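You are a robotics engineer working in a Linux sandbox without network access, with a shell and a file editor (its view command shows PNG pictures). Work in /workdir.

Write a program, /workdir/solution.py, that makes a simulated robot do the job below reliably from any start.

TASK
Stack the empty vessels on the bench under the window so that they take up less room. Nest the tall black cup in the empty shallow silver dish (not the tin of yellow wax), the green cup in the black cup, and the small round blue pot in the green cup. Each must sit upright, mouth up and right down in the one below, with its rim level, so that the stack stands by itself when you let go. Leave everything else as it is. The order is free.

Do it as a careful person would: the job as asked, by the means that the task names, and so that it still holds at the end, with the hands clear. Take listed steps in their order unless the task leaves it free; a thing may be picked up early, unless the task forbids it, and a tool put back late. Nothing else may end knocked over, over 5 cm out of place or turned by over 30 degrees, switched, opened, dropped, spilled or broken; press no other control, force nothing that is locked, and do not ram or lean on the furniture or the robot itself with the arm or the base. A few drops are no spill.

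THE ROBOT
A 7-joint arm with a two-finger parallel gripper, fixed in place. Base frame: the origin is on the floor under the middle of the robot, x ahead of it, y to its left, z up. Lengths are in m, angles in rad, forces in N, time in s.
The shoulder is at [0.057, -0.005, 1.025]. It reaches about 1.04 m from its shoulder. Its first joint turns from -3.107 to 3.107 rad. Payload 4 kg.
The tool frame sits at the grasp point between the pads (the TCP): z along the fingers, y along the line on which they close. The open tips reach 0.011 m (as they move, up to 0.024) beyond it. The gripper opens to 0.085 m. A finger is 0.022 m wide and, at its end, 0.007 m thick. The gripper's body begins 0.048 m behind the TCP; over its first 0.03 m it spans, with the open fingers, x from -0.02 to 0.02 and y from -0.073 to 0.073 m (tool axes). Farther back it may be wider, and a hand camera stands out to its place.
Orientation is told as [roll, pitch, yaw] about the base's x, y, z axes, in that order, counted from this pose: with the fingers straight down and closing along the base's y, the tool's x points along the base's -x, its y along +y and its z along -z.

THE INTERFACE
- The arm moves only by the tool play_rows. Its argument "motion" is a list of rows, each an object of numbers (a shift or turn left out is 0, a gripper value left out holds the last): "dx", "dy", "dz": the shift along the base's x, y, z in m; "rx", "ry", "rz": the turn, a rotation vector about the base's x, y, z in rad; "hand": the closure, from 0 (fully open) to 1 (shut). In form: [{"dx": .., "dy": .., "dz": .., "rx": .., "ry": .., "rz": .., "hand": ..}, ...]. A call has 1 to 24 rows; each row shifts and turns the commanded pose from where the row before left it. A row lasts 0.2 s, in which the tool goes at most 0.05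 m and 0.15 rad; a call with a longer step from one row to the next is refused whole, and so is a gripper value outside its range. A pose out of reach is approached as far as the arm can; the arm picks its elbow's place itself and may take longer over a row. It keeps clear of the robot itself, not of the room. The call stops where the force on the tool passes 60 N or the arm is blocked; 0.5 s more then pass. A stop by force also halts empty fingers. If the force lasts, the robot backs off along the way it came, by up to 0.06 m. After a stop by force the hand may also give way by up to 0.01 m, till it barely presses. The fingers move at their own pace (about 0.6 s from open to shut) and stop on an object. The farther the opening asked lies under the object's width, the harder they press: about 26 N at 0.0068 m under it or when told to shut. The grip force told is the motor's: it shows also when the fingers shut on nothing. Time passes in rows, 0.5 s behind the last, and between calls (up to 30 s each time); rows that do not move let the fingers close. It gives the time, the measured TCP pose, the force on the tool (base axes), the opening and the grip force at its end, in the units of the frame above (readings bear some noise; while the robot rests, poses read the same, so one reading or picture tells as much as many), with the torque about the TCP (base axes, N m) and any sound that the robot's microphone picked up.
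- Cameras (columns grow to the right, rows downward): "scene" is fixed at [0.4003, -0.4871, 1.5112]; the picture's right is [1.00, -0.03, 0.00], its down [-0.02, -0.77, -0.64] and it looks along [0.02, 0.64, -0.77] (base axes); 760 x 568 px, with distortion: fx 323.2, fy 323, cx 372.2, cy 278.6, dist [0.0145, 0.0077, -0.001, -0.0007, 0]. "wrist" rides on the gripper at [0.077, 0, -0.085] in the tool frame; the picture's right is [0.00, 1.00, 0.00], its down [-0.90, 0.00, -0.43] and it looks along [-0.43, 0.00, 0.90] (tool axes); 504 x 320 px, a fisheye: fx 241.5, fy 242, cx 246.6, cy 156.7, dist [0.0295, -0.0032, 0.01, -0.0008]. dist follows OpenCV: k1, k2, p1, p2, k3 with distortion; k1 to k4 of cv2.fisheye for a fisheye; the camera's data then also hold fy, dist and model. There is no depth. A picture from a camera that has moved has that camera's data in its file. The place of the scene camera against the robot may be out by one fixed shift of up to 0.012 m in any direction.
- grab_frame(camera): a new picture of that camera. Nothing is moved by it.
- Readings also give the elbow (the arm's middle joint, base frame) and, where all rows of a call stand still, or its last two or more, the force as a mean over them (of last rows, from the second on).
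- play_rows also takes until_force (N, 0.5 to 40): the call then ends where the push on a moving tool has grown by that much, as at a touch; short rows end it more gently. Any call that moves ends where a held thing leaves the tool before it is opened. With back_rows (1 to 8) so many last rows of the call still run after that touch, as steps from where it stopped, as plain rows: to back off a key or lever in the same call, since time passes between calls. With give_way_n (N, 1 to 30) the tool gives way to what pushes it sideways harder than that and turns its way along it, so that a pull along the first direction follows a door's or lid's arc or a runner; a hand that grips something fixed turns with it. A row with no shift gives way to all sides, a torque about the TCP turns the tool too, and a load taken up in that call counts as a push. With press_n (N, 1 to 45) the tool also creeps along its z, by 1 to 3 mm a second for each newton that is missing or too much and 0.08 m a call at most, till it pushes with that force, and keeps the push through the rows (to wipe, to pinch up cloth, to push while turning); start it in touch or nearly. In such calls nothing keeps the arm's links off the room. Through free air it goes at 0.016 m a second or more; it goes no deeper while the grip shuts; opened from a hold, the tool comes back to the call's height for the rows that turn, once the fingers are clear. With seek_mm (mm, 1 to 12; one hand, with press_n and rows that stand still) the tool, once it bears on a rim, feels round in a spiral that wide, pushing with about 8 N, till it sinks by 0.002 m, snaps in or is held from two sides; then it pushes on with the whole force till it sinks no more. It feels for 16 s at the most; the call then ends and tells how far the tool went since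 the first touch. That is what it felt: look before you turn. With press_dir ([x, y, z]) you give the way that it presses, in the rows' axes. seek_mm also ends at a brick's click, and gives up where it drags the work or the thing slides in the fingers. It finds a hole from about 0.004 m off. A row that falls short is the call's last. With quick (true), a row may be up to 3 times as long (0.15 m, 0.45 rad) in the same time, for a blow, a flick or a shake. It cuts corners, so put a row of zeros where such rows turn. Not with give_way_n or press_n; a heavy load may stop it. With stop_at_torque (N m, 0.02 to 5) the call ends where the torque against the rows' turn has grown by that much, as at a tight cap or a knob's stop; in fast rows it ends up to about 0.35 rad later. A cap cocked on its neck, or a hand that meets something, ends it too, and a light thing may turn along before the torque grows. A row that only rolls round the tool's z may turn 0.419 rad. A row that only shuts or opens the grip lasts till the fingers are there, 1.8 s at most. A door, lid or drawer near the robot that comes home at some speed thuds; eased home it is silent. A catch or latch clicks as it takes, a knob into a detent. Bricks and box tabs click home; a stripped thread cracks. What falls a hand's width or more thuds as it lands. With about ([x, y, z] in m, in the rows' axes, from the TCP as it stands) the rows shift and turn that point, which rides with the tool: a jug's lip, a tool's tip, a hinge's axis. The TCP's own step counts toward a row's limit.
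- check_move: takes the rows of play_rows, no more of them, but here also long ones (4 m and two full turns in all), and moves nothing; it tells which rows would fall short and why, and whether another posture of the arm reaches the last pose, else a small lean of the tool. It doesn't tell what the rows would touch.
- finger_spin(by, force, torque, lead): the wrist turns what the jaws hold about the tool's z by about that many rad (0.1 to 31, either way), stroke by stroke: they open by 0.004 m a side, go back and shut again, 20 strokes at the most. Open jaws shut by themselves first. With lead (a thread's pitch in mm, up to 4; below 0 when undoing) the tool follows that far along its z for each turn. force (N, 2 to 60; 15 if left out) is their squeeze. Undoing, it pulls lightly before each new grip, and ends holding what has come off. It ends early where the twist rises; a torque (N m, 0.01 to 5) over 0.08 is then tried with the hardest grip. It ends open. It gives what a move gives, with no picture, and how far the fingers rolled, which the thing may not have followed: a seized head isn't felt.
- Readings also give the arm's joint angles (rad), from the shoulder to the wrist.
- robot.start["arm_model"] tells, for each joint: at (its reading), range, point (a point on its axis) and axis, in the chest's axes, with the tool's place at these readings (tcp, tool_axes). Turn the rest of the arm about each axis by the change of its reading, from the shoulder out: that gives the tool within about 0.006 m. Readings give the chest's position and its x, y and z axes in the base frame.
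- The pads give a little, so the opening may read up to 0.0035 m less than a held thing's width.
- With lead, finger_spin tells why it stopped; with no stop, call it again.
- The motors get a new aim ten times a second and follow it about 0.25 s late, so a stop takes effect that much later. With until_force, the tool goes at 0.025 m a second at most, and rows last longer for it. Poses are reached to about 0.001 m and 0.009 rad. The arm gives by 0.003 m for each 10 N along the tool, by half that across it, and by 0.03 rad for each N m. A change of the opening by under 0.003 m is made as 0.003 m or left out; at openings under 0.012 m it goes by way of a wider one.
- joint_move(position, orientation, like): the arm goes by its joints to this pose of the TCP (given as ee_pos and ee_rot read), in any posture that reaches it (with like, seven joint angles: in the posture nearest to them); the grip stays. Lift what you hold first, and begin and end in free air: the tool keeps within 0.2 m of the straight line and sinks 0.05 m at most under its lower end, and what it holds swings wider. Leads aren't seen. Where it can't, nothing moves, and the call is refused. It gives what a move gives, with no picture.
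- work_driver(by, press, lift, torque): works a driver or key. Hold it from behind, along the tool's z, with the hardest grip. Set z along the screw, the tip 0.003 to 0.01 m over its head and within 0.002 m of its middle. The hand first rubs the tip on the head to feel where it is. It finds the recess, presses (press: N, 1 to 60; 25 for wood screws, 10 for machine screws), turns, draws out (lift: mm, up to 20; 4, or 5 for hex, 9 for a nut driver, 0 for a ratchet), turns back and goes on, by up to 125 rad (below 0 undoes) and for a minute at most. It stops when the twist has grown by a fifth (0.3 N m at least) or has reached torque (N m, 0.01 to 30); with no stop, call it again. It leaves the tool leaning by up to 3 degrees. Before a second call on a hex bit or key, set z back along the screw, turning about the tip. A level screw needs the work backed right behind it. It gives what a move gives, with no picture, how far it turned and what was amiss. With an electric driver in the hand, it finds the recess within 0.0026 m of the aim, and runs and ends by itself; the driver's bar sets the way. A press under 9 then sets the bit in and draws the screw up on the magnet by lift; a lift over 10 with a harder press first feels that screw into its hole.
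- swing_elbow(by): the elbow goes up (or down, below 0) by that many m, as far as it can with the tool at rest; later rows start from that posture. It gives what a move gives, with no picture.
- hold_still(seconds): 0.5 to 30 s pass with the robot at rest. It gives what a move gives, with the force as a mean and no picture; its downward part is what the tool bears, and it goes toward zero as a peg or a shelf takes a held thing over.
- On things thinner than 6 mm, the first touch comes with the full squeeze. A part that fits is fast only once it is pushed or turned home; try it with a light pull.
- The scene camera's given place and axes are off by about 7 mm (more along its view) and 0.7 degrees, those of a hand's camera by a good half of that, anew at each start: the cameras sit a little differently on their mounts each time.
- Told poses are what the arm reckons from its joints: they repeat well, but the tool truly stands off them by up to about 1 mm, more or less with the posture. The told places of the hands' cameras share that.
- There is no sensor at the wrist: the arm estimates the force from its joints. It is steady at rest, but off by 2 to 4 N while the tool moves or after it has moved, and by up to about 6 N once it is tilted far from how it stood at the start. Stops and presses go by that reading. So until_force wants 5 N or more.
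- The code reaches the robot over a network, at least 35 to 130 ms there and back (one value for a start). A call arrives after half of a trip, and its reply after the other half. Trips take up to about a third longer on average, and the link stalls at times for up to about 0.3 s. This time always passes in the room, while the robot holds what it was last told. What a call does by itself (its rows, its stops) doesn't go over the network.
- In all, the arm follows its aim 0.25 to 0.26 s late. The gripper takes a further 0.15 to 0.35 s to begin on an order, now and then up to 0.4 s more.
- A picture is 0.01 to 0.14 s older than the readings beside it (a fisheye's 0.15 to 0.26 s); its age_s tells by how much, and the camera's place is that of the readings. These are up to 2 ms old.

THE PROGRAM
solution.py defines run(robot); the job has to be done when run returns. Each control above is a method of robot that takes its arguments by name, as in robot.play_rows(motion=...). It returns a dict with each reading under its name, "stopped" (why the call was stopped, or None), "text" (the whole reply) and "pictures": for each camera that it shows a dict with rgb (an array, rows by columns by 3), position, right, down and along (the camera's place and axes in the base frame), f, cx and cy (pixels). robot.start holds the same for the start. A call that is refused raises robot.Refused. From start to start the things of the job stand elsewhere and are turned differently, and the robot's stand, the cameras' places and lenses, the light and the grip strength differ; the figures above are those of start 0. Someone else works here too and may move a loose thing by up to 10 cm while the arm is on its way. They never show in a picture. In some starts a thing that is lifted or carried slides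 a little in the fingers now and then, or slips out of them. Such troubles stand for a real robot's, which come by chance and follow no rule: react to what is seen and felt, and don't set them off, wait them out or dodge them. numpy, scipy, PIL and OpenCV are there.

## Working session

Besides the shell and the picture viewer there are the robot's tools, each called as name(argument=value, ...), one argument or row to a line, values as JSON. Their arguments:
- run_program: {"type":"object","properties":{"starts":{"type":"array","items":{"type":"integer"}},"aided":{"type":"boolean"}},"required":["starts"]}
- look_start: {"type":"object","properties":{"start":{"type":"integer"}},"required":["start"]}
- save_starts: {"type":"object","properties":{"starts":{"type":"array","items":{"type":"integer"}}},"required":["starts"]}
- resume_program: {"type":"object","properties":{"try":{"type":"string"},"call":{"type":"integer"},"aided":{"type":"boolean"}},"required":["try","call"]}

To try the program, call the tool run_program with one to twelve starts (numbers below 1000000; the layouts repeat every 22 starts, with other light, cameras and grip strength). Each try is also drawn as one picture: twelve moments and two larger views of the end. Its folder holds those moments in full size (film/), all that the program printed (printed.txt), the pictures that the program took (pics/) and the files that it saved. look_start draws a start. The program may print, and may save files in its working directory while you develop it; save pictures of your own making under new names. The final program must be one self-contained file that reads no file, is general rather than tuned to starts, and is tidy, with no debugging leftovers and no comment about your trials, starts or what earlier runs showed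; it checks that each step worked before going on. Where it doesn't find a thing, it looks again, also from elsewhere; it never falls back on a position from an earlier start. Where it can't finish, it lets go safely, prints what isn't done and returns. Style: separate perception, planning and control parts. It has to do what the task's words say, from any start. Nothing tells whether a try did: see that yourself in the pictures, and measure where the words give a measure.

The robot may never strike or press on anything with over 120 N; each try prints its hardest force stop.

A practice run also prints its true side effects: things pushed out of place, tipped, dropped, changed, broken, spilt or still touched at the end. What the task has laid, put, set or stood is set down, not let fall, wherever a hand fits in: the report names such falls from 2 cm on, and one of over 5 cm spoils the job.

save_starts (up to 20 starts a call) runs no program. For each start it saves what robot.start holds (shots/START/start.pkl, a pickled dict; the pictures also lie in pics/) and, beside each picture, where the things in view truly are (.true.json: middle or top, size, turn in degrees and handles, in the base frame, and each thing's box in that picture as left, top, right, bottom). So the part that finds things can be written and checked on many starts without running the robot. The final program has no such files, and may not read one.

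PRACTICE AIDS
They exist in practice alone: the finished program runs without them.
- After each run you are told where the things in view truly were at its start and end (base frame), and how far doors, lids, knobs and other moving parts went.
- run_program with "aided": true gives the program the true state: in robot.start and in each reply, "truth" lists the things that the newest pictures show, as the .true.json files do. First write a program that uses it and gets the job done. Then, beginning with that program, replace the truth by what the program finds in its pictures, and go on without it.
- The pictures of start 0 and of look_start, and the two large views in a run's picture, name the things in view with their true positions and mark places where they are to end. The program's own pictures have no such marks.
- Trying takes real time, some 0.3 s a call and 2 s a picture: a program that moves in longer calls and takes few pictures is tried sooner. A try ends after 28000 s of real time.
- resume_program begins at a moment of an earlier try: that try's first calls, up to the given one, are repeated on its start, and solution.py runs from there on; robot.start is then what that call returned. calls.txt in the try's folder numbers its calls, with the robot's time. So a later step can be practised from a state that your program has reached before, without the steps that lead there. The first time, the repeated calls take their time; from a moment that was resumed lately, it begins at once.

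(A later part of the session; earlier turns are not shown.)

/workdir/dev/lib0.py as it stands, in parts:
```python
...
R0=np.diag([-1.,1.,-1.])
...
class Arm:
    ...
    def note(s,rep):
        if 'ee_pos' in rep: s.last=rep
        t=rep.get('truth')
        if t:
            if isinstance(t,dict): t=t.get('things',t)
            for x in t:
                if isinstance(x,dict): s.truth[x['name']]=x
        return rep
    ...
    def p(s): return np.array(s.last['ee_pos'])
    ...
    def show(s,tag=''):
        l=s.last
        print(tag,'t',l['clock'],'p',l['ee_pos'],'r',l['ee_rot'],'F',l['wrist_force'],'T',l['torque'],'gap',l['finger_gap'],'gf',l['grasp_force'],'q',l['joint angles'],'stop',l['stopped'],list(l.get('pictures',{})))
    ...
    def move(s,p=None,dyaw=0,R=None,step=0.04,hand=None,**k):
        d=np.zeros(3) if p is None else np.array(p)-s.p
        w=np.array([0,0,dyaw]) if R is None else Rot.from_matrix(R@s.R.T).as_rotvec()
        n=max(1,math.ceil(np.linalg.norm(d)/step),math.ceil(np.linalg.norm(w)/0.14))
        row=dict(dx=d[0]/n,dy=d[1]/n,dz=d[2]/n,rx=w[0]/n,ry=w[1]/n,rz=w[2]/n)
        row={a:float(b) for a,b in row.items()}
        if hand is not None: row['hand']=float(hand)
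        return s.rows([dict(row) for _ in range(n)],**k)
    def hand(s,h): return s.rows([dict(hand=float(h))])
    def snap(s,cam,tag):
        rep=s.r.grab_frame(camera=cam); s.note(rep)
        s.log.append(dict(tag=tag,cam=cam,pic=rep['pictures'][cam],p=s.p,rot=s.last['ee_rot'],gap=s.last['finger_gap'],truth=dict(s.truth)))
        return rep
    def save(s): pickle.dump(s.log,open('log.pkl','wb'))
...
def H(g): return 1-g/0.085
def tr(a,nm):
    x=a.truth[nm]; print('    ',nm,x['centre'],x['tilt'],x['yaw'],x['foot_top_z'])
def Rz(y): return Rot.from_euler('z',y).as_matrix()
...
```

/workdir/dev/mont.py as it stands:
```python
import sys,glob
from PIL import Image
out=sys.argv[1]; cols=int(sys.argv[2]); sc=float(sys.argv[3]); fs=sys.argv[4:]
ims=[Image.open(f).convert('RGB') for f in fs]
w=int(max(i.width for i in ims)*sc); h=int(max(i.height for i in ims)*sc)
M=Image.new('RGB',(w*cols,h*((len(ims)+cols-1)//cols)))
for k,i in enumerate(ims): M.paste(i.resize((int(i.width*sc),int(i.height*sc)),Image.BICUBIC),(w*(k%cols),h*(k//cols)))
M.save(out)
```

```bash
cd /workdir; d=$(ls -d runs/* | tail -1); cat $d/printed.txt; python3 dev/mont.py dev/a.png 5 0.8 $(ls $d/pics/*wrist.png | tail -n +2)
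```

```text
[ 0.07073991  0.04694126 -0.99638967] [-0.83323718 -0.55291573  0.        ]
     mixing cup [0.403, 0.228, 0.955] 0 -121.0 [0.9, 1.01]
in t 7.9 [0.3597, 0.1994, 1.0132] [-0.083, -0.005, 2.164] F [-0.7, -0.4, 0.1] gap 0.0295 gf 0.1  
shut t 9.3 [0.3597, 0.1993, 1.0133] [-0.085, -0.003, 2.164] F [-0.9, -1.1, 0.5] gap 0.0056 gf 24.3  
     mixing cup [0.403, 0.228, 0.955] 0 -121.0 [0.9, 1.01]
     mixing cup [0.403, 0.228, 0.955] 0 -121.0 [0.9, 1.01]
lift t 10.5 [0.3592, 0.1991, 1.0439] [-0.084, -0.005, 2.164] F [0.6, -0.9, -0.1] gap 0.0056 gf 24.1  
     mixing cup [0.403, 0.228, 0.985] 0 -121.0 [0.93, 1.041]
     mixing cup [0.403, 0.228, 0.985] 0 -121.0 [0.93, 1.041]
     mixing cup [0.527, -0.022, 1.09] 0 -158.0 [1.034, 1.145]
     hard oil dish [0.527, -0.022, 0.918] 0 0.0 [0.9, 0.936]
over t 15.5 [0.4746, -0.0193, 1.0591] [-0.089, 0.002, 1.527] F [0.0, -0.5, -0.4] gap 0.0056 gf 24.6  
     mixing cup [0.527, -0.022, 1.001] 0 -157.0 [0.945, 1.057]
down t 18.3 [0.4762, -0.02, 1.0173] [-0.09, 0.0, 1.529] F [-0.8, -0.2, 0.8] gap 0.0056 gf 24.0 stopped in row 7: the force on the tool changed by as much a 
     mixing cup [0.528, -0.022, 0.959] 0 -157.0 [0.904, 1.015]
     hard oil dish [0.527, -0.022, 0.918] 0 0.0 [0.9, 0.936]
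rel t 19.8 [0.4753, -0.0199, 1.0171] [-0.082, 0.0, 1.529] F [0.5, -0.8, 0.8] gap 0.0148 gf 0.0  
     mixing cup [0.528, -0.022, 0.959] 0 -158.0 [0.904, 1.014]
     hard oil dish [0.527, -0.022, 0.918] 0 0.0 [0.9, 0.936]
     mixing cup [0.528, -0.022, 0.959] 0 -158.0 [0.904, 1.014]
     hard oil dish [0.527, -0.022, 0.918] 0 0.0 [0.9, 0.936]
[ 0.08515654 -0.05210638 -0.99500417] [-0.85298631  0.52193328  0.        ]
     plaster cup [0.412, -0.215, 0.945] 0 -74.0 [0.9, 0.99]
in t 27.0 [0.3686, -0.1889, 1.0032] [-0.098, 0.002, 1.021] F [0.8, -0.9, 1.0] gap 0.0301 gf 0.1  
shut t 28.3 [0.3686, -0.1894, 1.0027] [-0.098, -0.003, 1.021] F [0.1, 0.2, 0.7] gap 0.0043 gf 23.3  
     plaster cup [0.412, -0.215, 0.945] 0 -75.0 [0.9, 0.99]
     plaster cup [0.412, -0.215, 0.945] 0 -75.0 [0.9, 0.99]
lift t 29.5 [0.369, -0.1896, 1.0334] [-0.096, -0.003, 1.021] F [-0.4, -0.9, -0.1] gap 0.0043 gf 23.1  
     plaster cup [0.412, -0.215, 0.975] 1 -74.0 [0.93, 1.021]
     plaster cup [0.412, -0.215, 0.976] 1 -74.0 [0.93, 1.021]
     plaster cup [0.529, -0.022, 1.079] 1 -46.0 [1.033, 1.125]
     mixing cup [0.528, -0.022, 0.959] 0 -158.0 [0.904, 1.014]
over t 33.7 [0.4785, -0.02, 1.1265] [-0.1, -0.004, 1.52] F [-0.5, -1.2, 0.2] gap 0.0043 gf 22.3  
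     plaster cup [0.528, -0.022, 1.069] 1 -46.0 [1.023, 1.115]
down t 38.3 [0.4787, -0.0202, 1.0385] [-0.098, -0.004, 1.52] F [0.0, 0.1, 0.9] gap 0.0043 gf 23.0 stopped in row 13: the force on the tool changed by as much  
     plaster cup [0.528, -0.022, 0.981] 1 -46.0 [0.935, 1.027]
     mixing cup [0.529, -0.022, 0.959] 0 -157.0 [0.904, 1.014]
rel t 39.5 [0.4787, -0.0202, 1.0383] [-0.098, -0.004, 1.52] F [0.2, 0.2, 0.1] gap 0.0148 gf 0.1  
     plaster cup [0.528, -0.022, 0.98] 1 -46.0 [0.933, 1.027]
     mixing cup [0.529, -0.022, 0.959] 0 -157.0 [0.904, 1.014]
     plaster cup [0.528, -0.022, 0.98] 1 -46.0 [0.933, 1.027]
     mixing cup [0.529, -0.022, 0.959] 0 -157.0 [0.904, 1.014]
     plaster cup [0.527, -0.023, 0.984] 1 -46.0 [0.938, 1.03]
twist t 45.2 [0.5284, -0.0219, 1.0159] [0.002, -0.002, 1.6] F [0.0, -0.4, 3.3] gap 0.0808 gf 0.0  
     plaster cup [0.528, -0.022, 0.981] 1 -42.0 [0.935, 1.027]
     mixing cup [0.528, -0.022, 0.959] 0 -156.0 [0.904, 1.014]
twist t 46.7 [0.5276, -0.0224, 1.0148] [0.0, 0.0, 1.667] F [-0.4, -1.3, 2.9] gap 0.0736 gf 0.0  
     plaster cup [0.527, -0.022, 0.981] 1 -38.0 [0.935, 1.027]
     mixing cup [0.527, -0.022, 0.959] 0 -152.0 [0.904, 1.014]
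twist t 47.6 [0.528, -0.0223, 1.0127] [0.0, 0.0, 1.737] F [-0.6, -0.7, 3.9] gap 0.0805 gf 0.0  
     plaster cup [0.527, -0.022, 0.981] 1 -34.0 [0.935, 1.027]
     mixing cup [0.527, -0.022, 0.959] 0 -148.0 [0.904, 1.014]
twist t 48.6 [0.5285, -0.0228, 1.0125] [0.0, 0.002, 1.805] F [0.0, -1.1, 5.1] gap 0.0808 gf 0.1  
     plaster cup [0.528, -0.023, 0.981] 1 -30.0 [0.935, 1.027]
     mixing cup [0.528, -0.022, 0.959] 0 -144.0 [0.904, 1.014]
twist t 49.5 [0.5282, -0.0226, 1.0125] [0.0, 0.002, 1.876] F [-0.3, -1.1, 4.0] gap 0.0808 gf 0.0  
     plaster cup [0.528, -0.023, 0.981] 1 -26.0 [0.935, 1.027]
     mixing cup [0.528, -0.022, 0.959] 0 -140.0 [0.904, 1.014]
twist t 50.5 [0.5281, -0.0224, 1.0124] [-0.002, 0.002, 1.948] F [0.2, 0.2, 5.6] gap 0.0812 gf 0.0  
     plaster cup [0.528, -0.023, 0.981] 1 -22.0 [0.935, 1.027]
     mixing cup [0.527, -0.022, 0.959] 0 -136.0 [0.904, 1.014]
twist t 51.5 [0.5282, -0.022, 1.0125] [0.0, 0.002, 2.019] F [0.3, -0.7, 4.8] gap 0.0808 gf 0.1  
     plaster cup [0.528, -0.022, 0.981] 1 -18.0 [0.935, 1.027]
     mixing cup [0.528, -0.022, 0.959] 0 -132.0 [0.904, 1.014]
twist t 52.4 [0.528, -0.0222, 1.0125] [-0.002, 0.004, 2.084] F [-0.3, -0.8, 5.1] gap 0.0812 gf 0.0  
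     plaster cup [0.527, -0.023, 0.981] 1 -14.0 [0.935, 1.027]
     mixing cup [0.527, -0.022, 0.959] 0 -128.0 [0.904, 1.014]
     plaster cup [0.527, -0.023, 0.981] 1 -14.0 [0.935, 1.027]
     mixing cup [0.527, -0.022, 0.959] 0 -128.0 [0.904, 1.014]
[ 0.  0. -1.] [-0.83867057  0.54463904  0.        ]
     back box [0.375, -0.348, 0.923] 0 -123.0 [0.9, 0.945]
in t 61.7 [0.3495, -0.3316, 0.9597] [0.002, 0.003, 0.991] F [0.0, 1.0, 0.8] gap 0.0304 gf 0.1  
shut t 63.1 [0.3493, -0.3316, 0.9605] [-0.002, 0.004, 0.991] F [-0.1, 0.4, 2.4] gap 0.0076 gf 25.9  
     back box [0.374, -0.348, 0.923] 1 -123.0 [0.9, 0.946]
     back box [0.374, -0.348, 0.923] 1 -123.0 [0.9, 0.946]
lift t 64.3 [0.3489, -0.3311, 0.9902] [0.002, 0.004, 0.991] F [-0.9, 0.0, -0.3] gap 0.0076 gf 25.5  
     back box [0.373, -0.347, 0.952] 2 -123.0 [0.928, 0.976]
     back box [0.373, -0.347, 0.952] 2 -123.0 [0.928, 0.976]
     back box [0.525, -0.023, 1.068] 3 -86.0 [1.043, 1.093]
     plaster cup [0.527, -0.023, 0.981] 1 -14.0 [0.935, 1.027]
over t 69.5 [0.504, -0.0226, 1.0978] [0.004, 0.0, 1.52] F [-0.1, -0.7, 1.1] gap 0.0072 gf 25.6  
     back box [0.532, -0.024, 1.058] 4 -86.0 [1.033, 1.082]
down t 74.2 [0.5047, -0.0211, 1.008] [0.003, 0.0, 1.522] F [0.2, -1.0, -0.1] gap 0.0072 gf 26.0 stopped in row 13: the force on the tool changed by as much  
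     back box [0.533, -0.022, 0.968] 4 -86.0 [0.943, 0.993]
     plaster cup [0.528, -0.023, 0.981] 1 -14.0 [0.935, 1.027]
rel t 75.5 [0.5038, -0.021, 1.0085] [0.003, 0.0, 1.522] F [0.4, -1.0, 1.7] gap 0.0079 gf 0.0  
     back box [0.533, -0.022, 0.964] 1 -85.0 [0.94, 0.987]
     plaster cup [0.527, -0.022, 0.981] 1 -14.0 [0.935, 1.028]
     back box [0.532, -0.023, 0.962] 1 -85.0 [0.939, 0.986]
     plaster cup [0.528, -0.022, 0.981] 1 -14.0 [0.935, 1.027]
```

View /workdir/dev/a.png

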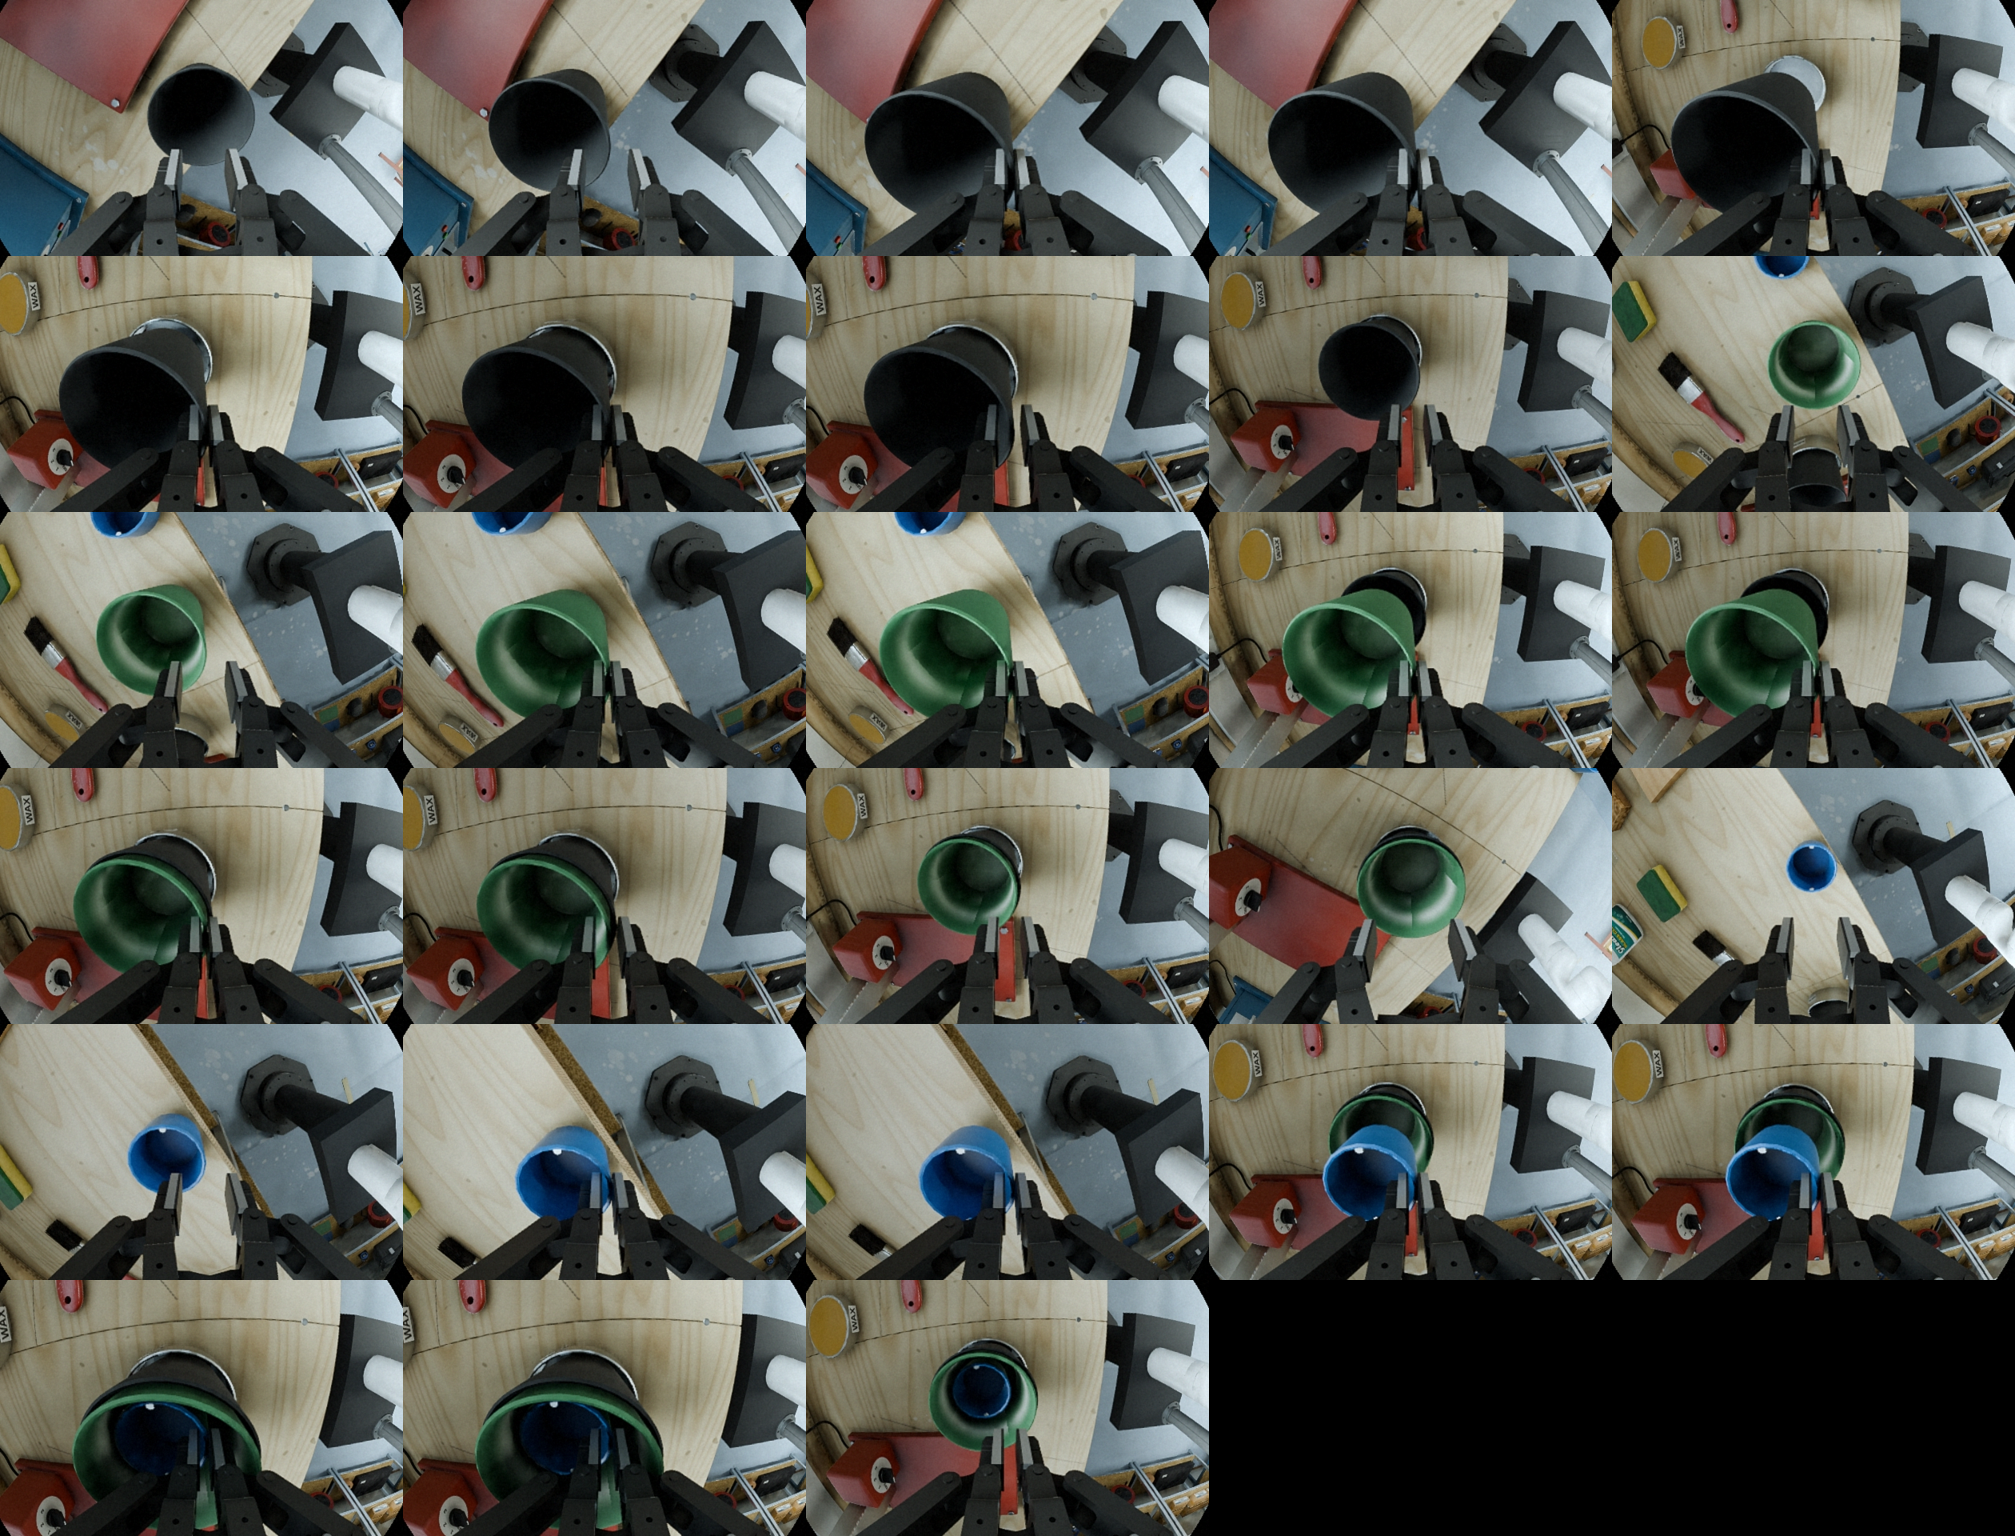

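```bash
cd /workdir; cat runs/007_start0/calls.txt | sed -n 30,50p | tr '\n' ';'; cat dev/lib0.py > solution.py; cat >> solution.py <<'E'
def run(robot):
    a=Arm(robot)
    nm='plaster cup'; dst='mixing cup'
    a.snap('wrist','x')
    c=np.array(a.truth[nm]['centre']); top=a.truth[nm]['foot_top_z'][1]
    a.move([a.p[0],a.p[1],1.1]); yaw=a.yaw
    a.move([c[0],c[1],1.1],R=Rz(yaw)@R0,hand=H(0.05))
    a.move([c[0],c[1],top-0.007],step=0.02); a.hand(H(0.08)); a.hand(H(0.08)); tr(a,nm)
    for i in range(10):
        a.move([c[0],c[1],1.045],step=0.015); a.move(dyaw=0.07); 
        a.move([c[0],c[1],0.99],step=0.008,until_force=6); a.show('down'); tr(a,nm); tr(a,dst)
    a.hand(H(0.05)); a.move([c[0],c[1],1.1]); a.snap('wrist','after'); tr(a,nm); tr(a,dst)
E
```

```text
30 28.4 s grab_frame;31 29.5 s play_rows;32 29.6 s grab_frame;33 30.7 s play_rows;34 32.7 s play_rows;35 32.8 s grab_frame;36 32.8 s grab_frame;37 33.7 s play_rows;38 33.8 s grab_frame;39 38.3 s play_rows;40 38.4 s grab_frame;41 39.5 s play_rows;42 39.6 s grab_frame;43 40.5 s play_rows;44 40.6 s grab_frame;45 41.5 s play_rows;46 42.9 s play_rows;47 44.3 s play_rows;48 45.2 s play_rows;49 46.7 s play_rows;50 47.6 s play_rows;
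```

resume_program(
  try="007_start0",
  call=44,
  aided=true,
)

```text
start 0: the program ran to its end; ended at 90 s after 39 calls; force stops 0; side effects: none; picture: runs/008_start0/film.png
truly, at the start (base frame, m): mixing cup middle [0.403, 0.228, 0.955], turned -121.0 degrees; hard oil dish middle [0.527, -0.022, 0.918], turned 0.0 degrees; plaster cup middle [0.412, -0.215, 0.945], turned -74.0 degrees; back box middle [0.375, -0.348, 0.923], turned -123.0 degrees
truly, at the end (base frame, m): mixing cup middle [0.523, -0.025, 0.959], turned -157.0 degrees; hard oil dish middle [0.526, -0.024, 0.918], turned 0.0 degrees; plaster cup middle [0.523, -0.025, 0.969], turned -3.0 degrees; back box middle [0.375, -0.348, 0.923], turned -123.0 degrees; mixer paddle middle [0.63, 0.2, 1.172], turned to 0.0 degrees (shut 0.0, open 360.0); filler mixer speed dial middle [0.72, 0.122, 0.98], turned to 0.0 degrees (shut 0.0, open 150.0); oil brush middle [0.64, -0.24, 0.908], turned -86.0 degrees; open wax tin middle [0.8, -0.14, 0.914], turned -90.0 degrees; filler mixer head middle [0.659, 0.2, 1.394], slid to 0.0 (shut 0.0, open 0.17); filler mixer cord middle [0.893, 0.086, 0.932]; filler mixer plug middle [0.949, 0.05, 1.03], turned -90.0 degrees
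truly, parts that move: mixer paddle turns from 0 (shut) to 360 (open) degrees: 0 at the start, 0 to 0 on the way, 0 at the end; filler mixer speed dial turns from 0 (shut) to 150 (open) degrees: 0 at the start, 0 to 0 on the way, 0 at the end; filler mixer head slides from 0 (shut) to 170 (open) mm: 0 at the start, 0 to 0 on the way, 0 at the end; paint shaker stop button slides from 0 (shut) to 3 (open) mm: -0 at the start, -0 to -0 on the way, -0 at the end; paint shaker timer dial turns from 0 (shut) to 120 (open) degrees: 0 at the start, 0 to 0 on the way, 0 at the end
, -0.023, 0.98] 1 -38.0 [0.933, 1.026]
     mixing cup [0.527, -0.023, 0.959] 0 -158.0 [0.904, 1.014]
down t 58.0 [0.5277, -0.0216, 1.0082] [-0.002, -0.002, 1.73] F [0.0, -0.5, -0.1] gap 0.0779 gf 0.2 stopped in row 6: the force on the tool changed by as much a 
     plaster cup [0.527, -0.023, 0.976] 1 -34.0 [0.93, 1.022]
     mixing cup [0.527, -0.023, 0.959] 0 -159.0 [0.904, 1.014]
down t 62.6 [0.5278, -0.0228, 1.0011] [0.0, -0.002, 1.8] F [-1.1, -0.9, 0.9] gap 0.0805 gf 0.2 stopped in row 7: the force on the tool changed by as much a 
     plaster cup [0.527, -0.024, 0.97] 0 -30.0 [0.924, 1.015]
     mixing cup [0.527, -0.024, 0.959] 0 -158.0 [0.904, 1.014]
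down t 67.1 [0.5279, -0.0227, 1.0068] [-0.002, -0.002, 1.871] F [-0.6, -1.0, 0.6] gap 0.0805 gf 0.0 stopped in row 7: the force on the tool changed by as much a 
     plaster cup [0.527, -0.024, 0.975] 1 -26.0 [0.93, 1.021]
     mixing cup [0.527, -0.024, 0.959] 0 -158.0 [0.904, 1.014]
down t 71.2 [0.5279, -0.0225, 1.011] [-0.002, -0.002, 1.946] F [0.9, -0.2, 0.5] gap 0.0805 gf 0.0 stopped in row 6: the force on the tool changed by as much a 
     plaster cup [0.528, -0.024, 0.979] 0 -21.0 [0.934, 1.025]
     mixing cup [0.527, -0.024, 0.959] 0 -158.0 [0.904, 1.014]
down t 75.4 [0.5282, -0.0217, 1.0127] [-0.003, 0.0, 2.011] F [-0.2, -0.5, 1.6] gap 0.0808 gf 0.0 stopped in row 6: the force on the tool changed by as much a 
     plaster cup [0.528, -0.023, 0.981] 1 -18.0 [0.935, 1.027]
     mixing cup [0.527, -0.023, 0.959] 0 -158.0 [0.904, 1.015]
down t 79.5 [0.5275, -0.022, 1.015] [-0.004, 0.0, 2.082] F [-0.2, -0.4, -0.4] gap 0.0808 gf 0.1 stopped in row 5: the force on the tool changed by as much a 
     plaster cup [0.526, -0.024, 0.981] 1 -13.0 [0.935, 1.027]
     mixing cup [0.525, -0.024, 0.959] 0 -157.0 [0.904, 1.015]
down t 83.7 [0.5278, -0.0222, 1.012] [-0.003, 0.0, 2.157] F [-0.2, 0.3, 2.1] gap 0.076 gf 0.1 stopped in row 6: the force on the tool changed by as much a 
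     plaster cup [0.526, -0.024, 0.978] 1 -9.0 [0.931, 1.024]
     mixing cup [0.526, -0.024, 0.959] 0 -157.0 [0.904, 1.015]
down t 87.9 [0.5287, -0.022, 1.0271] [0.0, -0.005, 2.227] F [-0.9, -0.8, 2.1] gap 0.0805 gf 0.6 stopped in row 4: the force on the tool changed by as much a 
     plaster cup [0.526, -0.023, 0.97] 0 -3.0 [0.924, 1.015]
     mixing cup [0.526, -0.023, 0.959] 0 -158.0 [0.904, 1.015]
     plaster cup [0.523, -0.025, 0.969] 0 -3.0 [0.924, 1.015]
     mixing cup [0.523, -0.025, 0.959] 0 -157.0 [0.904, 1.014]
```

```bash
cd /workdir; cat dev/lib0.py > solution.py; cat >> solution.py <<'E'
def rel(a,nm,tag):
    x=a.truth[nm]; l=a.last
    print('  ',tag,'t',l['clock'],nm,'rel',np.round(1000*a.R.T@(np.array(x['centre'])-a.p),1),'tilt',x['tilt'],'foot',x['foot_top_z'][0],'gap',l['finger_gap'],l['grasp_force'],(l['stopped'] or '')[:70],[k for k in l if 'sound' in k or 'hear' in k])
    if l['stopped'] and 'as much as' not in l['stopped']: print(l['text'])
def azi(c): return math.atan2(c[1],c[0]-0.06)
def run(robot):
    try: go(robot)
    finally: A.save()
def go(robot):
    global A
    a=A=Arm(robot)
    sg=np.sign(a.last['joint angles'][6])
    def turn(c,j=1.9): return sg*j-a.last['joint angles'][6]+azi(c)-azi(a.p)
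    def ring(c,z,r=0.31): return np.array([0.06+r*math.cos(azi(c)),r*math.sin(azi(c)),z])
    a.move(ring(a.p,1.17),dyaw=turn(a.p)); a.show('home'); print(a.last['joint angles'],a.last['elbow'])
    a.note(robot.swing_elbow(by=0.1)); print(a.last['text'])
    a.snap('wrist','home'); a.snap('scene','home')
    for nm,h,dst,rm,al,dep in (('mixing cup',0.11,'hard oil dish',0.052,0.085,0.02),('plaster cup',0.09,'mixing cup',0.049,0.1,0.013),('back box',0.045,'plaster cup',0.031,0.0,0.012)):
      for attempt in range(3):
        top=0.9+h
        c=np.array(a.truth[nm]['centre'])
        if nm=='mixing cup':
            a.move(ring(c,1.1),dyaw=turn(c),hand=H(0.03)); a.snap('wrist','ring')
        else: a.move([c[0],c[1],1.1],R=Rz(a.yaw+turn(c))@R0,hand=H(0.03))
        yaw=a.yaw
        if nm=='back box':
            d=(math.radians(a.truth[nm]['yaw'])-yaw+np.pi/2)%np.pi-np.pi/2
            if abs(d)>0.8: yaw+=d-np.sign(d)*0.8
        n=-sg*(Rz(yaw)@np.array([0,1.,0]))
        R=Rz(yaw)@Rot.from_euler('x',sg*al).as_matrix()@R0
        for i in range(3):
            c=np.array(a.truth[nm]['centre'])
            w=np.array([c[0],c[1],top-dep])+n*(rm-dep*al)-0.024*R[:,2]
            a.move(w-0.06*R[:,2],R=R); a.snap('wrist','pre '+nm)
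            if np.linalg.norm(np.array(a.truth[nm]['centre'])-c)<0.002: break
            print('MOVED',nm,c,a.truth[nm]['centre'])
        a.move(w,R=R,step=0.01,until_force=6)
        a.hand(1); rel(a,nm,'shut')
        z0=a.p[2]
        a.move(a.p+[0,0,0.02],step=0.015); rel(a,nm,'lift'); a.snap('wrist','held '+nm)
        zt=a.truth[dst]['foot_top_z'][1]
        zc=z0+max(zt,0.99 if nm=='mixing cup' else 1.03)-0.9+0.015
        lost=lambda: a.last['finger_gap']<0.0015 or 'leav' in (a.last['stopped'] or '') or 'left' in (a.last['stopped'] or '')
        if not lost(): a.move([a.p[0],a.p[1],zc],step=0.03); rel(a,nm,'up')
        d=np.array(a.truth[dst]['centre'])
        if not lost() and nm=='mixing cup': a.move(ring(c,zc),step=0.03); rel(a,nm,'ring')
        if not lost():
            dy=turn(d); n=Rz(dy)@n
            a.move(np.array([d[0],d[1],zc])+n*rm,dyaw=dy,step=0.03); rel(a,nm,'there'); a.snap('wrist','above '+nm)
        if not lost():
            if np.linalg.norm(np.array(a.truth[dst]['centre'])-d)>0.002: print('MOVED',dst,d,a.truth[dst]['centre'])
            d=np.array(a.truth[dst]['centre']); e=np.array(a.truth[nm]['centre'])
            t=a.p+d-e
            if nm=='back box': t-=n*0.005
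            if np.linalg.norm((d-e)[:2])>0.12: return
            a.move([t[0],t[1],z0+zt-0.9+0.012],step=0.03); rel(a,nm,'over'); a.snap('wrist','over '+nm)
        if lost():
            print('LOST',nm,a.truth[nm]); a.note(robot.hold_still(seconds=1)); a.snap('wrist','lost'); a.snap('scene','lost'); print(a.truth[nm])
            if a.truth[nm]['tilt']>10 or a.truth[nm]['centre'][2]<0.9: return
            a.move([a.p[0],a.p[1],1.1],R=Rz(a.yaw)@R0); continue
        a.move([t[0],t[1],z0-0.005],step=0.008,until_force=6); rel(a,nm,'down')
        a.hand(H(0.010 if nm=='back box' else 0.015)); rel(a,nm,'rel')
        a.move([t[0],t[1],1.1]); a.snap('wrist','after '+nm); tr(a,nm); tr(a,dst)
        break
E
```

```text
(no output)
```

run_program(
  starts=[1,7,10,11,12,13,15,18,19,20,35,37],
  aided=true,
)

```text
start 1: the program ran to its end; ended at 67 s after 54 calls; force stops 0; side effects: none; picture: runs/009_start1/film.png
truly, at the start (base frame, m): mixing cup middle [0.31, 0.424, 0.955], turned -114.0 degrees; hard oil dish middle [0.247, 0.279, 0.918], turned -46.0 degrees; plaster cup middle [0.433, 0.127, 0.945], turned -121.0 degrees; back box middle [0.585, -0.018, 0.923], turned -47.0 degrees; mixer paddle middle [0.198, 0.622, 1.172], turned to 0.0 degrees (shut 0.0, open 360.0); filler mixer head middle [0.219, 0.643, 1.394], slid to 0.0 (shut 0.0, open 0.17); filler mixer speed dial middle [0.317, 0.631, 0.98], turned to 0.0 degrees (shut 0.0, open 150.0)
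truly, at the end (base frame, m): mixing cup middle [0.246, 0.279, 0.959], turned -119.0 degrees; hard oil dish middle [0.248, 0.279, 0.918], turned -46.0 degrees; plaster cup middle [0.246, 0.279, 0.979], turned -86.0 degrees; back box middle [0.248, 0.283, 0.961], turned -5.0 degrees; oil brush middle [0.516, 0.318, 0.908], turned -41.0 degrees; mixer paddle middle [0.198, 0.622, 1.172], turned to 0.0 degrees (shut 0.0, open 360.0); filler mixer speed dial middle [0.317, 0.631, 0.98], turned to 0.0 degrees (shut 0.0, open 150.0)
truly, parts that move: mixer paddle turns from 0 (shut) to 360 (open) degrees: 0 at the start, 0 to 0 on the way, 0 at the end; filler mixer head slides from 0 (shut) to 170 (open) mm: 0 at the start, 0 to 0 on the way, 0 at the end; filler mixer speed dial turns from 0 (shut) to 150 (open) degrees: 0 at the start, 0 to 0 on the way, 0 at the end; glass cleaner spray trigger turns from 0 (shut) to 20 (open) degrees: -0 at the start, -0 to -0 on the way, -0 at the end
002, 1.0247]
chest axes: [[1.0, 0.0, 0.0], [0.0, 1.0, 0.0], [0.0, 0.0, 1.0]]
   shut t 10.4 mixing cup rel [-0.2 46.6 63.2] tilt 0 foot 0.9 gap 0.0029 30.0  []
   lift t 11.4 mixing cup rel [-0.  47.5 63.1] tilt 0 foot 0.919 gap 0.0029 30.3  []
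   up t 12.7 mixing cup rel [ 0.3 46.9 67.2] tilt 0 foot 1.001 gap 0.0029 30.5  []
   ring t 14.3 mixing cup rel [-0.4 47.2 67.5] tilt 0 foot 1.0 gap 0.0029 30.0  []
   there t 15.4 mixing cup rel [-0.1 46.9 67.4] tilt 0 foot 1.001 gap 0.0029 30.2  []
   over t 16.5 mixing cup rel [-0.3 46.7 68. ] tilt 0 foot 0.944 gap 0.0029 29.8  []
   down t 19.3 mixing cup rel [-0.5 46.9 67.4] tilt 0 foot 0.904 gap 0.0029 30.2 stopped in row 7: the force on the tool changed by as much as was aske []
   rel t 20.5 mixing cup rel [-0.6 46.8 67.3] tilt 0 foot 0.904 gap 0.0147 0.0  []
     mixing cup [0.247, 0.279, 0.959] 0 -120.0 [0.904, 1.014]
     hard oil dish [0.247, 0.279, 0.918] 0 -46.0 [0.9, 0.936]
   shut t 28.9 plaster cup rel [-0.2 44.5 61. ] tilt 0 foot 0.9 gap 0.0056 33.1  []
   lift t 30.0 plaster cup rel [-0.6 44.1 61. ] tilt 0 foot 0.919 gap 0.0056 33.3  []
   up t 31.9 plaster cup rel [-0.6 44.2 66.5] tilt 1 foot 1.039 gap 0.0051 32.7  []
   there t 33.9 plaster cup rel [ 0.1 44.3 66.3] tilt 1 foot 1.036 gap 0.0051 33.2  []
   over t 35.1 plaster cup rel [ 0.1 43.7 66.6] tilt 1 foot 1.019 gap 0.0051 32.4  []
   down t 39.7 plaster cup rel [-0.3 43.4 66.1] tilt 1 foot 0.933 gap 0.0051 32.5 stopped in row 12: the force on the tool changed by as much as was ask []
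   rel t 40.9 plaster cup rel [-0.3 43.6 66. ] tilt 1 foot 0.933 gap 0.0147 0.1  []
     plaster cup [0.246, 0.278, 0.98] 1 -86.0 [0.933, 1.026]
     mixing cup [0.247, 0.279, 0.959] 0 -120.0 [0.904, 1.014]
   shut t 52.1 back box rel [-1.  29.5 34.9] tilt 1 foot 0.9 gap 0.0048 32.0  []
   lift t 53.2 back box rel [-1.2 28.7 34.9] tilt 3 foot 0.916 gap 0.0045 31.2  []
   up t 55.0 back box rel [-1.  28.6 35.3] tilt 4 foot 1.042 gap 0.0045 31.9  []
   there t 58.6 back box rel [-1.2 28.7 35.8] tilt 4 foot 1.041 gap 0.0045 31.6  []
   over t 59.7 back box rel [-0.7 28.7 35.7] tilt 4 foot 1.035 gap 0.0045 31.5  []
   down t 64.5 back box rel [-1.3 28.2 35.6] tilt 4 foot 0.946 gap 0.0045 31.6 stopped in row 13: the force on the tool changed by as much as was ask []
   rel t 65.7 back box rel [ 1.5 27.8 46.1] tilt 1 foot 0.938 gap 0.0099 0.0  []
     back box [0.248, 0.283, 0.961] 1 -5.0 [0.937, 0.984]
     plaster cup [0.246, 0.279, 0.979] 1 -86.0 [0.933, 1.025]

start 7: the program ran to its end; ended at 83 s after 65 calls; force stops 0; side effects: none; picture: runs/009_start7/film.png
truly, at the start (base frame, m): mixing cup middle [0.375, 0.405, 0.955], turned 110.0 degrees; hard oil dish middle [0.371, 0.023, 0.918], turned -172.0 degrees; plaster cup middle [0.343, -0.259, 0.945], turned 110.0 degrees; back box middle [0.39, -0.418, 0.923], turned -94.0 degrees; oil brush middle [0.59, -0.19, 0.908], turned -86.0 degrees; wax sponge middle [0.59, -0.41, 0.916]
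truly, at the end (base frame, m): mixing cup middle [0.372, 0.022, 0.959], turned 61.0 degrees; hard oil dish middle [0.372, 0.022, 0.918], turned -172.0 degrees; plaster cup middle [0.372, 0.022, 0.979], turned 157.0 degrees; back box middle [0.376, 0.02, 0.961], turned -73.0 degrees; mixer paddle middle [0.58, 0.25, 1.172], turned to 0.0 degrees (shut 0.0, open 360.0); filler mixer speed dial middle [0.67, 0.172, 0.98], turned to 0.0 degrees (shut 0.0, open 150.0); oil brush middle [0.59, -0.19, 0.908], turned -86.0 degrees
truly, parts that move: mixer paddle turns from 0 (shut) to 360 (open) degrees: 0 at the start, 0 to 0 on the way, 0 at the end; paint shaker stop button slides from 0 (shut) to 3 (open) mm: -0 at the start, -0 to -0 on the way, -0 at the end; paint shaker timer dial turns from 0 (shut) to 120 (open) degrees: 0 at the start, 0 to 0 on the way, 0 at the end; paint shaker start button slides from 0 (shut) to 3 (open) mm: -0 at the start, -0 to -0 on the way, -0 at the end; filler mixer speed dial turns from 0 (shut) to 150 (open) degrees: 0 at the start, 0 to 0 on the way, 0 at the end; glass cleaner spray trigger turns from 0 (shut) to 20 (open) degrees: -0 at the start, -0 to -0 on the way, -0 at the end

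   over t 18.8 mixing cup rel [ -0.4 -47.3  63.6] tilt 0 foot 0.947 gap 0.0056 29.3  []
   down t 21.5 mixing cup rel [  0.2 -47.   63.7] tilt 0 foot 0.904 gap 0.0056 29.6 stopped in row 7: the force on the tool changed by as much as was aske []
   rel t 23.0 mixing cup rel [  0.1 -46.9  63.7] tilt 0 foot 0.904 gap 0.0149 0.0  []
     mixing cup [0.371, 0.023, 0.959] 0 61.0 [0.904, 1.014]
     hard oil dish [0.371, 0.023, 0.918] 0 -172.0 [0.9, 0.936]
   shut t 33.3 plaster cup rel [  0.6 -43.9  60.7] tilt 0 foot 0.9 gap 0.0036 27.0  []
   lift t 34.3 plaster cup rel [  0.7 -43.6  60.4] tilt 1 foot 0.92 gap 0.0036 26.8  []
   up t 36.1 plaster cup rel [  0.3 -43.8  60.8] tilt 1 foot 1.043 gap 0.0036 27.1  []
   there t 38.4 plaster cup rel [  0.3 -44.   60.3] tilt 1 foot 1.044 gap 0.0036 26.3  []
   over t 39.3 plaster cup rel [  1.  -44.4  61.1] tilt 1 foot 1.025 gap 0.0036 26.4  []
   down t 43.9 plaster cup rel [  1.1 -43.5  61. ] tilt 1 foot 0.936 gap 0.0036 26.8 stopped in row 13: the force on the tool changed by as much as was ask []
   rel t 45.3 plaster cup rel [  1.1 -43.2  64. ] tilt 1 foot 0.933 gap 0.0149 0.0  []
     plaster cup [0.371, 0.022, 0.979] 1 156.0 [0.933, 1.026]
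     mixing cup [0.372, 0.022, 0.959] 0 61.0 [0.904, 1.014]
   shut t 54.9 back box rel [46.7 -1.2 34.3] tilt 0 foot 0.9 gap 0.0 25.3  []
   lift t 55.8 back box rel [46.4 -1.9 54.9] tilt 0 foot 0.9 gap 0.0 25.3  []
LOST back box {'name': 'back box', 'centre': [0.335, -0.425, 0.923], 'size': [0.068, 0.068, 0.045], 'yaw': -93.0, 'tilt': 0, 'foot_top_z': [0.9, 0.945]}
{'name': 'back box', 'centre': [0.335, -0.425, 0.923], 'size': [0.068, 0.068, 0.045], 'yaw': -93.0, 'tilt': 0, 'foot_top_z': [0.9, 0.945]}
   shut t 68.0 back box rel [  0.2 -29.7  35.6] tilt 1 foot 0.9 gap 0.0076 31.1  []
   lift t 68.9 back box rel [  0.3 -29.4  35.9] tilt 3 foot 0.916 gap 0.0076 30.1  []
   up t 70.7 back box rel [  0.8 -29.   35.8] tilt 3 foot 1.043 gap 0.0076 30.9  []
   there t 75.0 back box rel [ -0.2 -29.4  36.1] tilt 3 foot 1.042 gap 0.0076 31.2  []
   over t 76.0 back box rel [  0.3 -28.7  35.5] tilt 3 foot 1.035 gap 0.0076 30.9  []
   down t 80.7 back box rel [ -0.2 -29.5  36.1] tilt 4 foot 0.944 gap 0.0076 31.3 stopped in row 13: the force on the tool changed by as much as was ask []
   rel t 82.0 back box rel [ -0.3 -29.4  45.6] tilt 2 foot 0.937 gap 0.0106 0.2  []
     back box [0.376, 0.02, 0.961] 1 -73.0 [0.937, 0.984]
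     plaster cup [0.372, 0.022, 0.979] 1 157.0 [0.933, 1.026]

start 10: the program ran to its end; ended at 68 s after 56 calls; force stops 0; side effects: none; picture: runs/009_start10/film.png
truly, at the start (base frame, m): mixing cup middle [0.301, 0.399, 0.955], turned -160.0 degrees; hard oil dish middle [0.392, 0.247, 0.918], turned 17.0 degrees; plaster cup middle [0.469, 0.115, 0.945], turned -122.0 degrees; back box middle [0.542, -0.086, 0.923], turned 158.0 degrees; oil brush middle [0.552, 0.283, 0.908], turned -41.0 degrees
truly, at the end (base frame, m): mixing cup middle [0.392, 0.247, 0.959], turned 171.0 degrees; hard oil dish middle [0.394, 0.247, 0.918], turned 17.0 degrees; plaster cup middle [0.392, 0.247, 0.978], turned -105.0 degrees; back box middle [0.394, 0.249, 0.959], turned -167.0 degrees; oil brush middle [0.552, 0.283, 0.908], turned -41.0 degrees; wax sponge middle [0.707, 0.127, 0.916]; filler mixer speed dial middle [0.352, 0.595, 0.98], turned to 0.0 degrees (shut 0.0, open 150.0); mixer paddle middle [0.233, 0.587, 1.172], turned to 0.0 degrees (shut 0.0, open 360.0); open wax tin middle [0.726, 0.334, 0.914], turned -45.0 degrees; glass cleaner spray trigger middle [0.823, 0.266, 1.125], turned to -0.0 degrees (shut 0.0, open 20.0)
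truly, parts that move: mixer paddle turns from 0 (shut) to 360 (open) degrees: 0 at the start, 0 to 0 on the way, 0 at the end; filler mixer speed dial turns from 0 (shut) to 150 (open) degrees: 0 at the start, 0 to 0 on the way, 0 at the end; filler mixer head slides from 0 (shut) to 170 (open) mm: 0 at the start, 0 to 0 on the way, 0 at the end; glass cleaner spray trigger turns from 0 (shut) to 20 (open) degrees: -0 at the start, -0 to -0 on the way, -0 at the end
0.0, 0.0, 1.0]]
MOVED mixing cup [0.301 0.399 0.955] [0.279, 0.351, 0.955]
   shut t 11.4 mixing cup rel [-0.8 46.5 62.5] tilt 1 foot 0.9 gap 0.0048 35.6  []
   lift t 12.4 mixing cup rel [-1.  46.7 62.9] tilt 1 foot 0.92 gap 0.0048 35.2  []
   up t 13.7 mixing cup rel [-0.8 47.  62.3] tilt 1 foot 1.005 gap 0.0048 35.4  []
   ring t 14.7 mixing cup rel [-0.4 46.4 62.9] tilt 1 foot 1.004 gap 0.0048 35.6  []
   there t 16.6 mixing cup rel [-1.1 46.8 62.8] tilt 1 foot 1.005 gap 0.0048 35.4  []
   over t 17.7 mixing cup rel [-0.7 47.1 62.3] tilt 1 foot 0.948 gap 0.0048 34.8  []
   down t 20.5 mixing cup rel [-0.7 47.  61.9] tilt 0 foot 0.904 gap 0.0048 35.4 stopped in row 7: the force on the tool changed by as much as was aske []
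   rel t 21.7 mixing cup rel [-0.7 46.8 62.9] tilt 0 foot 0.904 gap 0.0148 0.0  []
     mixing cup [0.392, 0.247, 0.959] 0 172.0 [0.904, 1.014]
     hard oil dish [0.394, 0.247, 0.918] 0 17.0 [0.9, 0.936]
   shut t 31.4 plaster cup rel [-0.7 44.7 60.4] tilt 1 foot 0.9 gap 0.0052 36.2  []
   lift t 32.6 plaster cup rel [ 0.2 44.5 60.4] tilt 1 foot 0.92 gap 0.0052 35.9  []
   up t 34.3 plaster cup rel [ 0.5 44.1 60.4] tilt 1 foot 1.045 gap 0.0052 35.9  []
   there t 36.0 plaster cup rel [-0.1 43.6 60.5] tilt 0 foot 1.045 gap 0.0052 36.0  []
   over t 36.9 plaster cup rel [-0.1 44.4 61. ] tilt 0 foot 1.025 gap 0.0052 36.0  []
   down t 41.6 plaster cup rel [-0.2 44.5 61.3] tilt 1 foot 0.936 gap 0.0052 35.8 stopped in row 13: the force on the tool changed by as much as was ask []
   rel t 42.8 plaster cup rel [-0.7 43.5 64.1] tilt 1 foot 0.933 gap 0.0148 0.1  []
     plaster cup [0.392, 0.246, 0.979] 1 -104.0 [0.933, 1.025]
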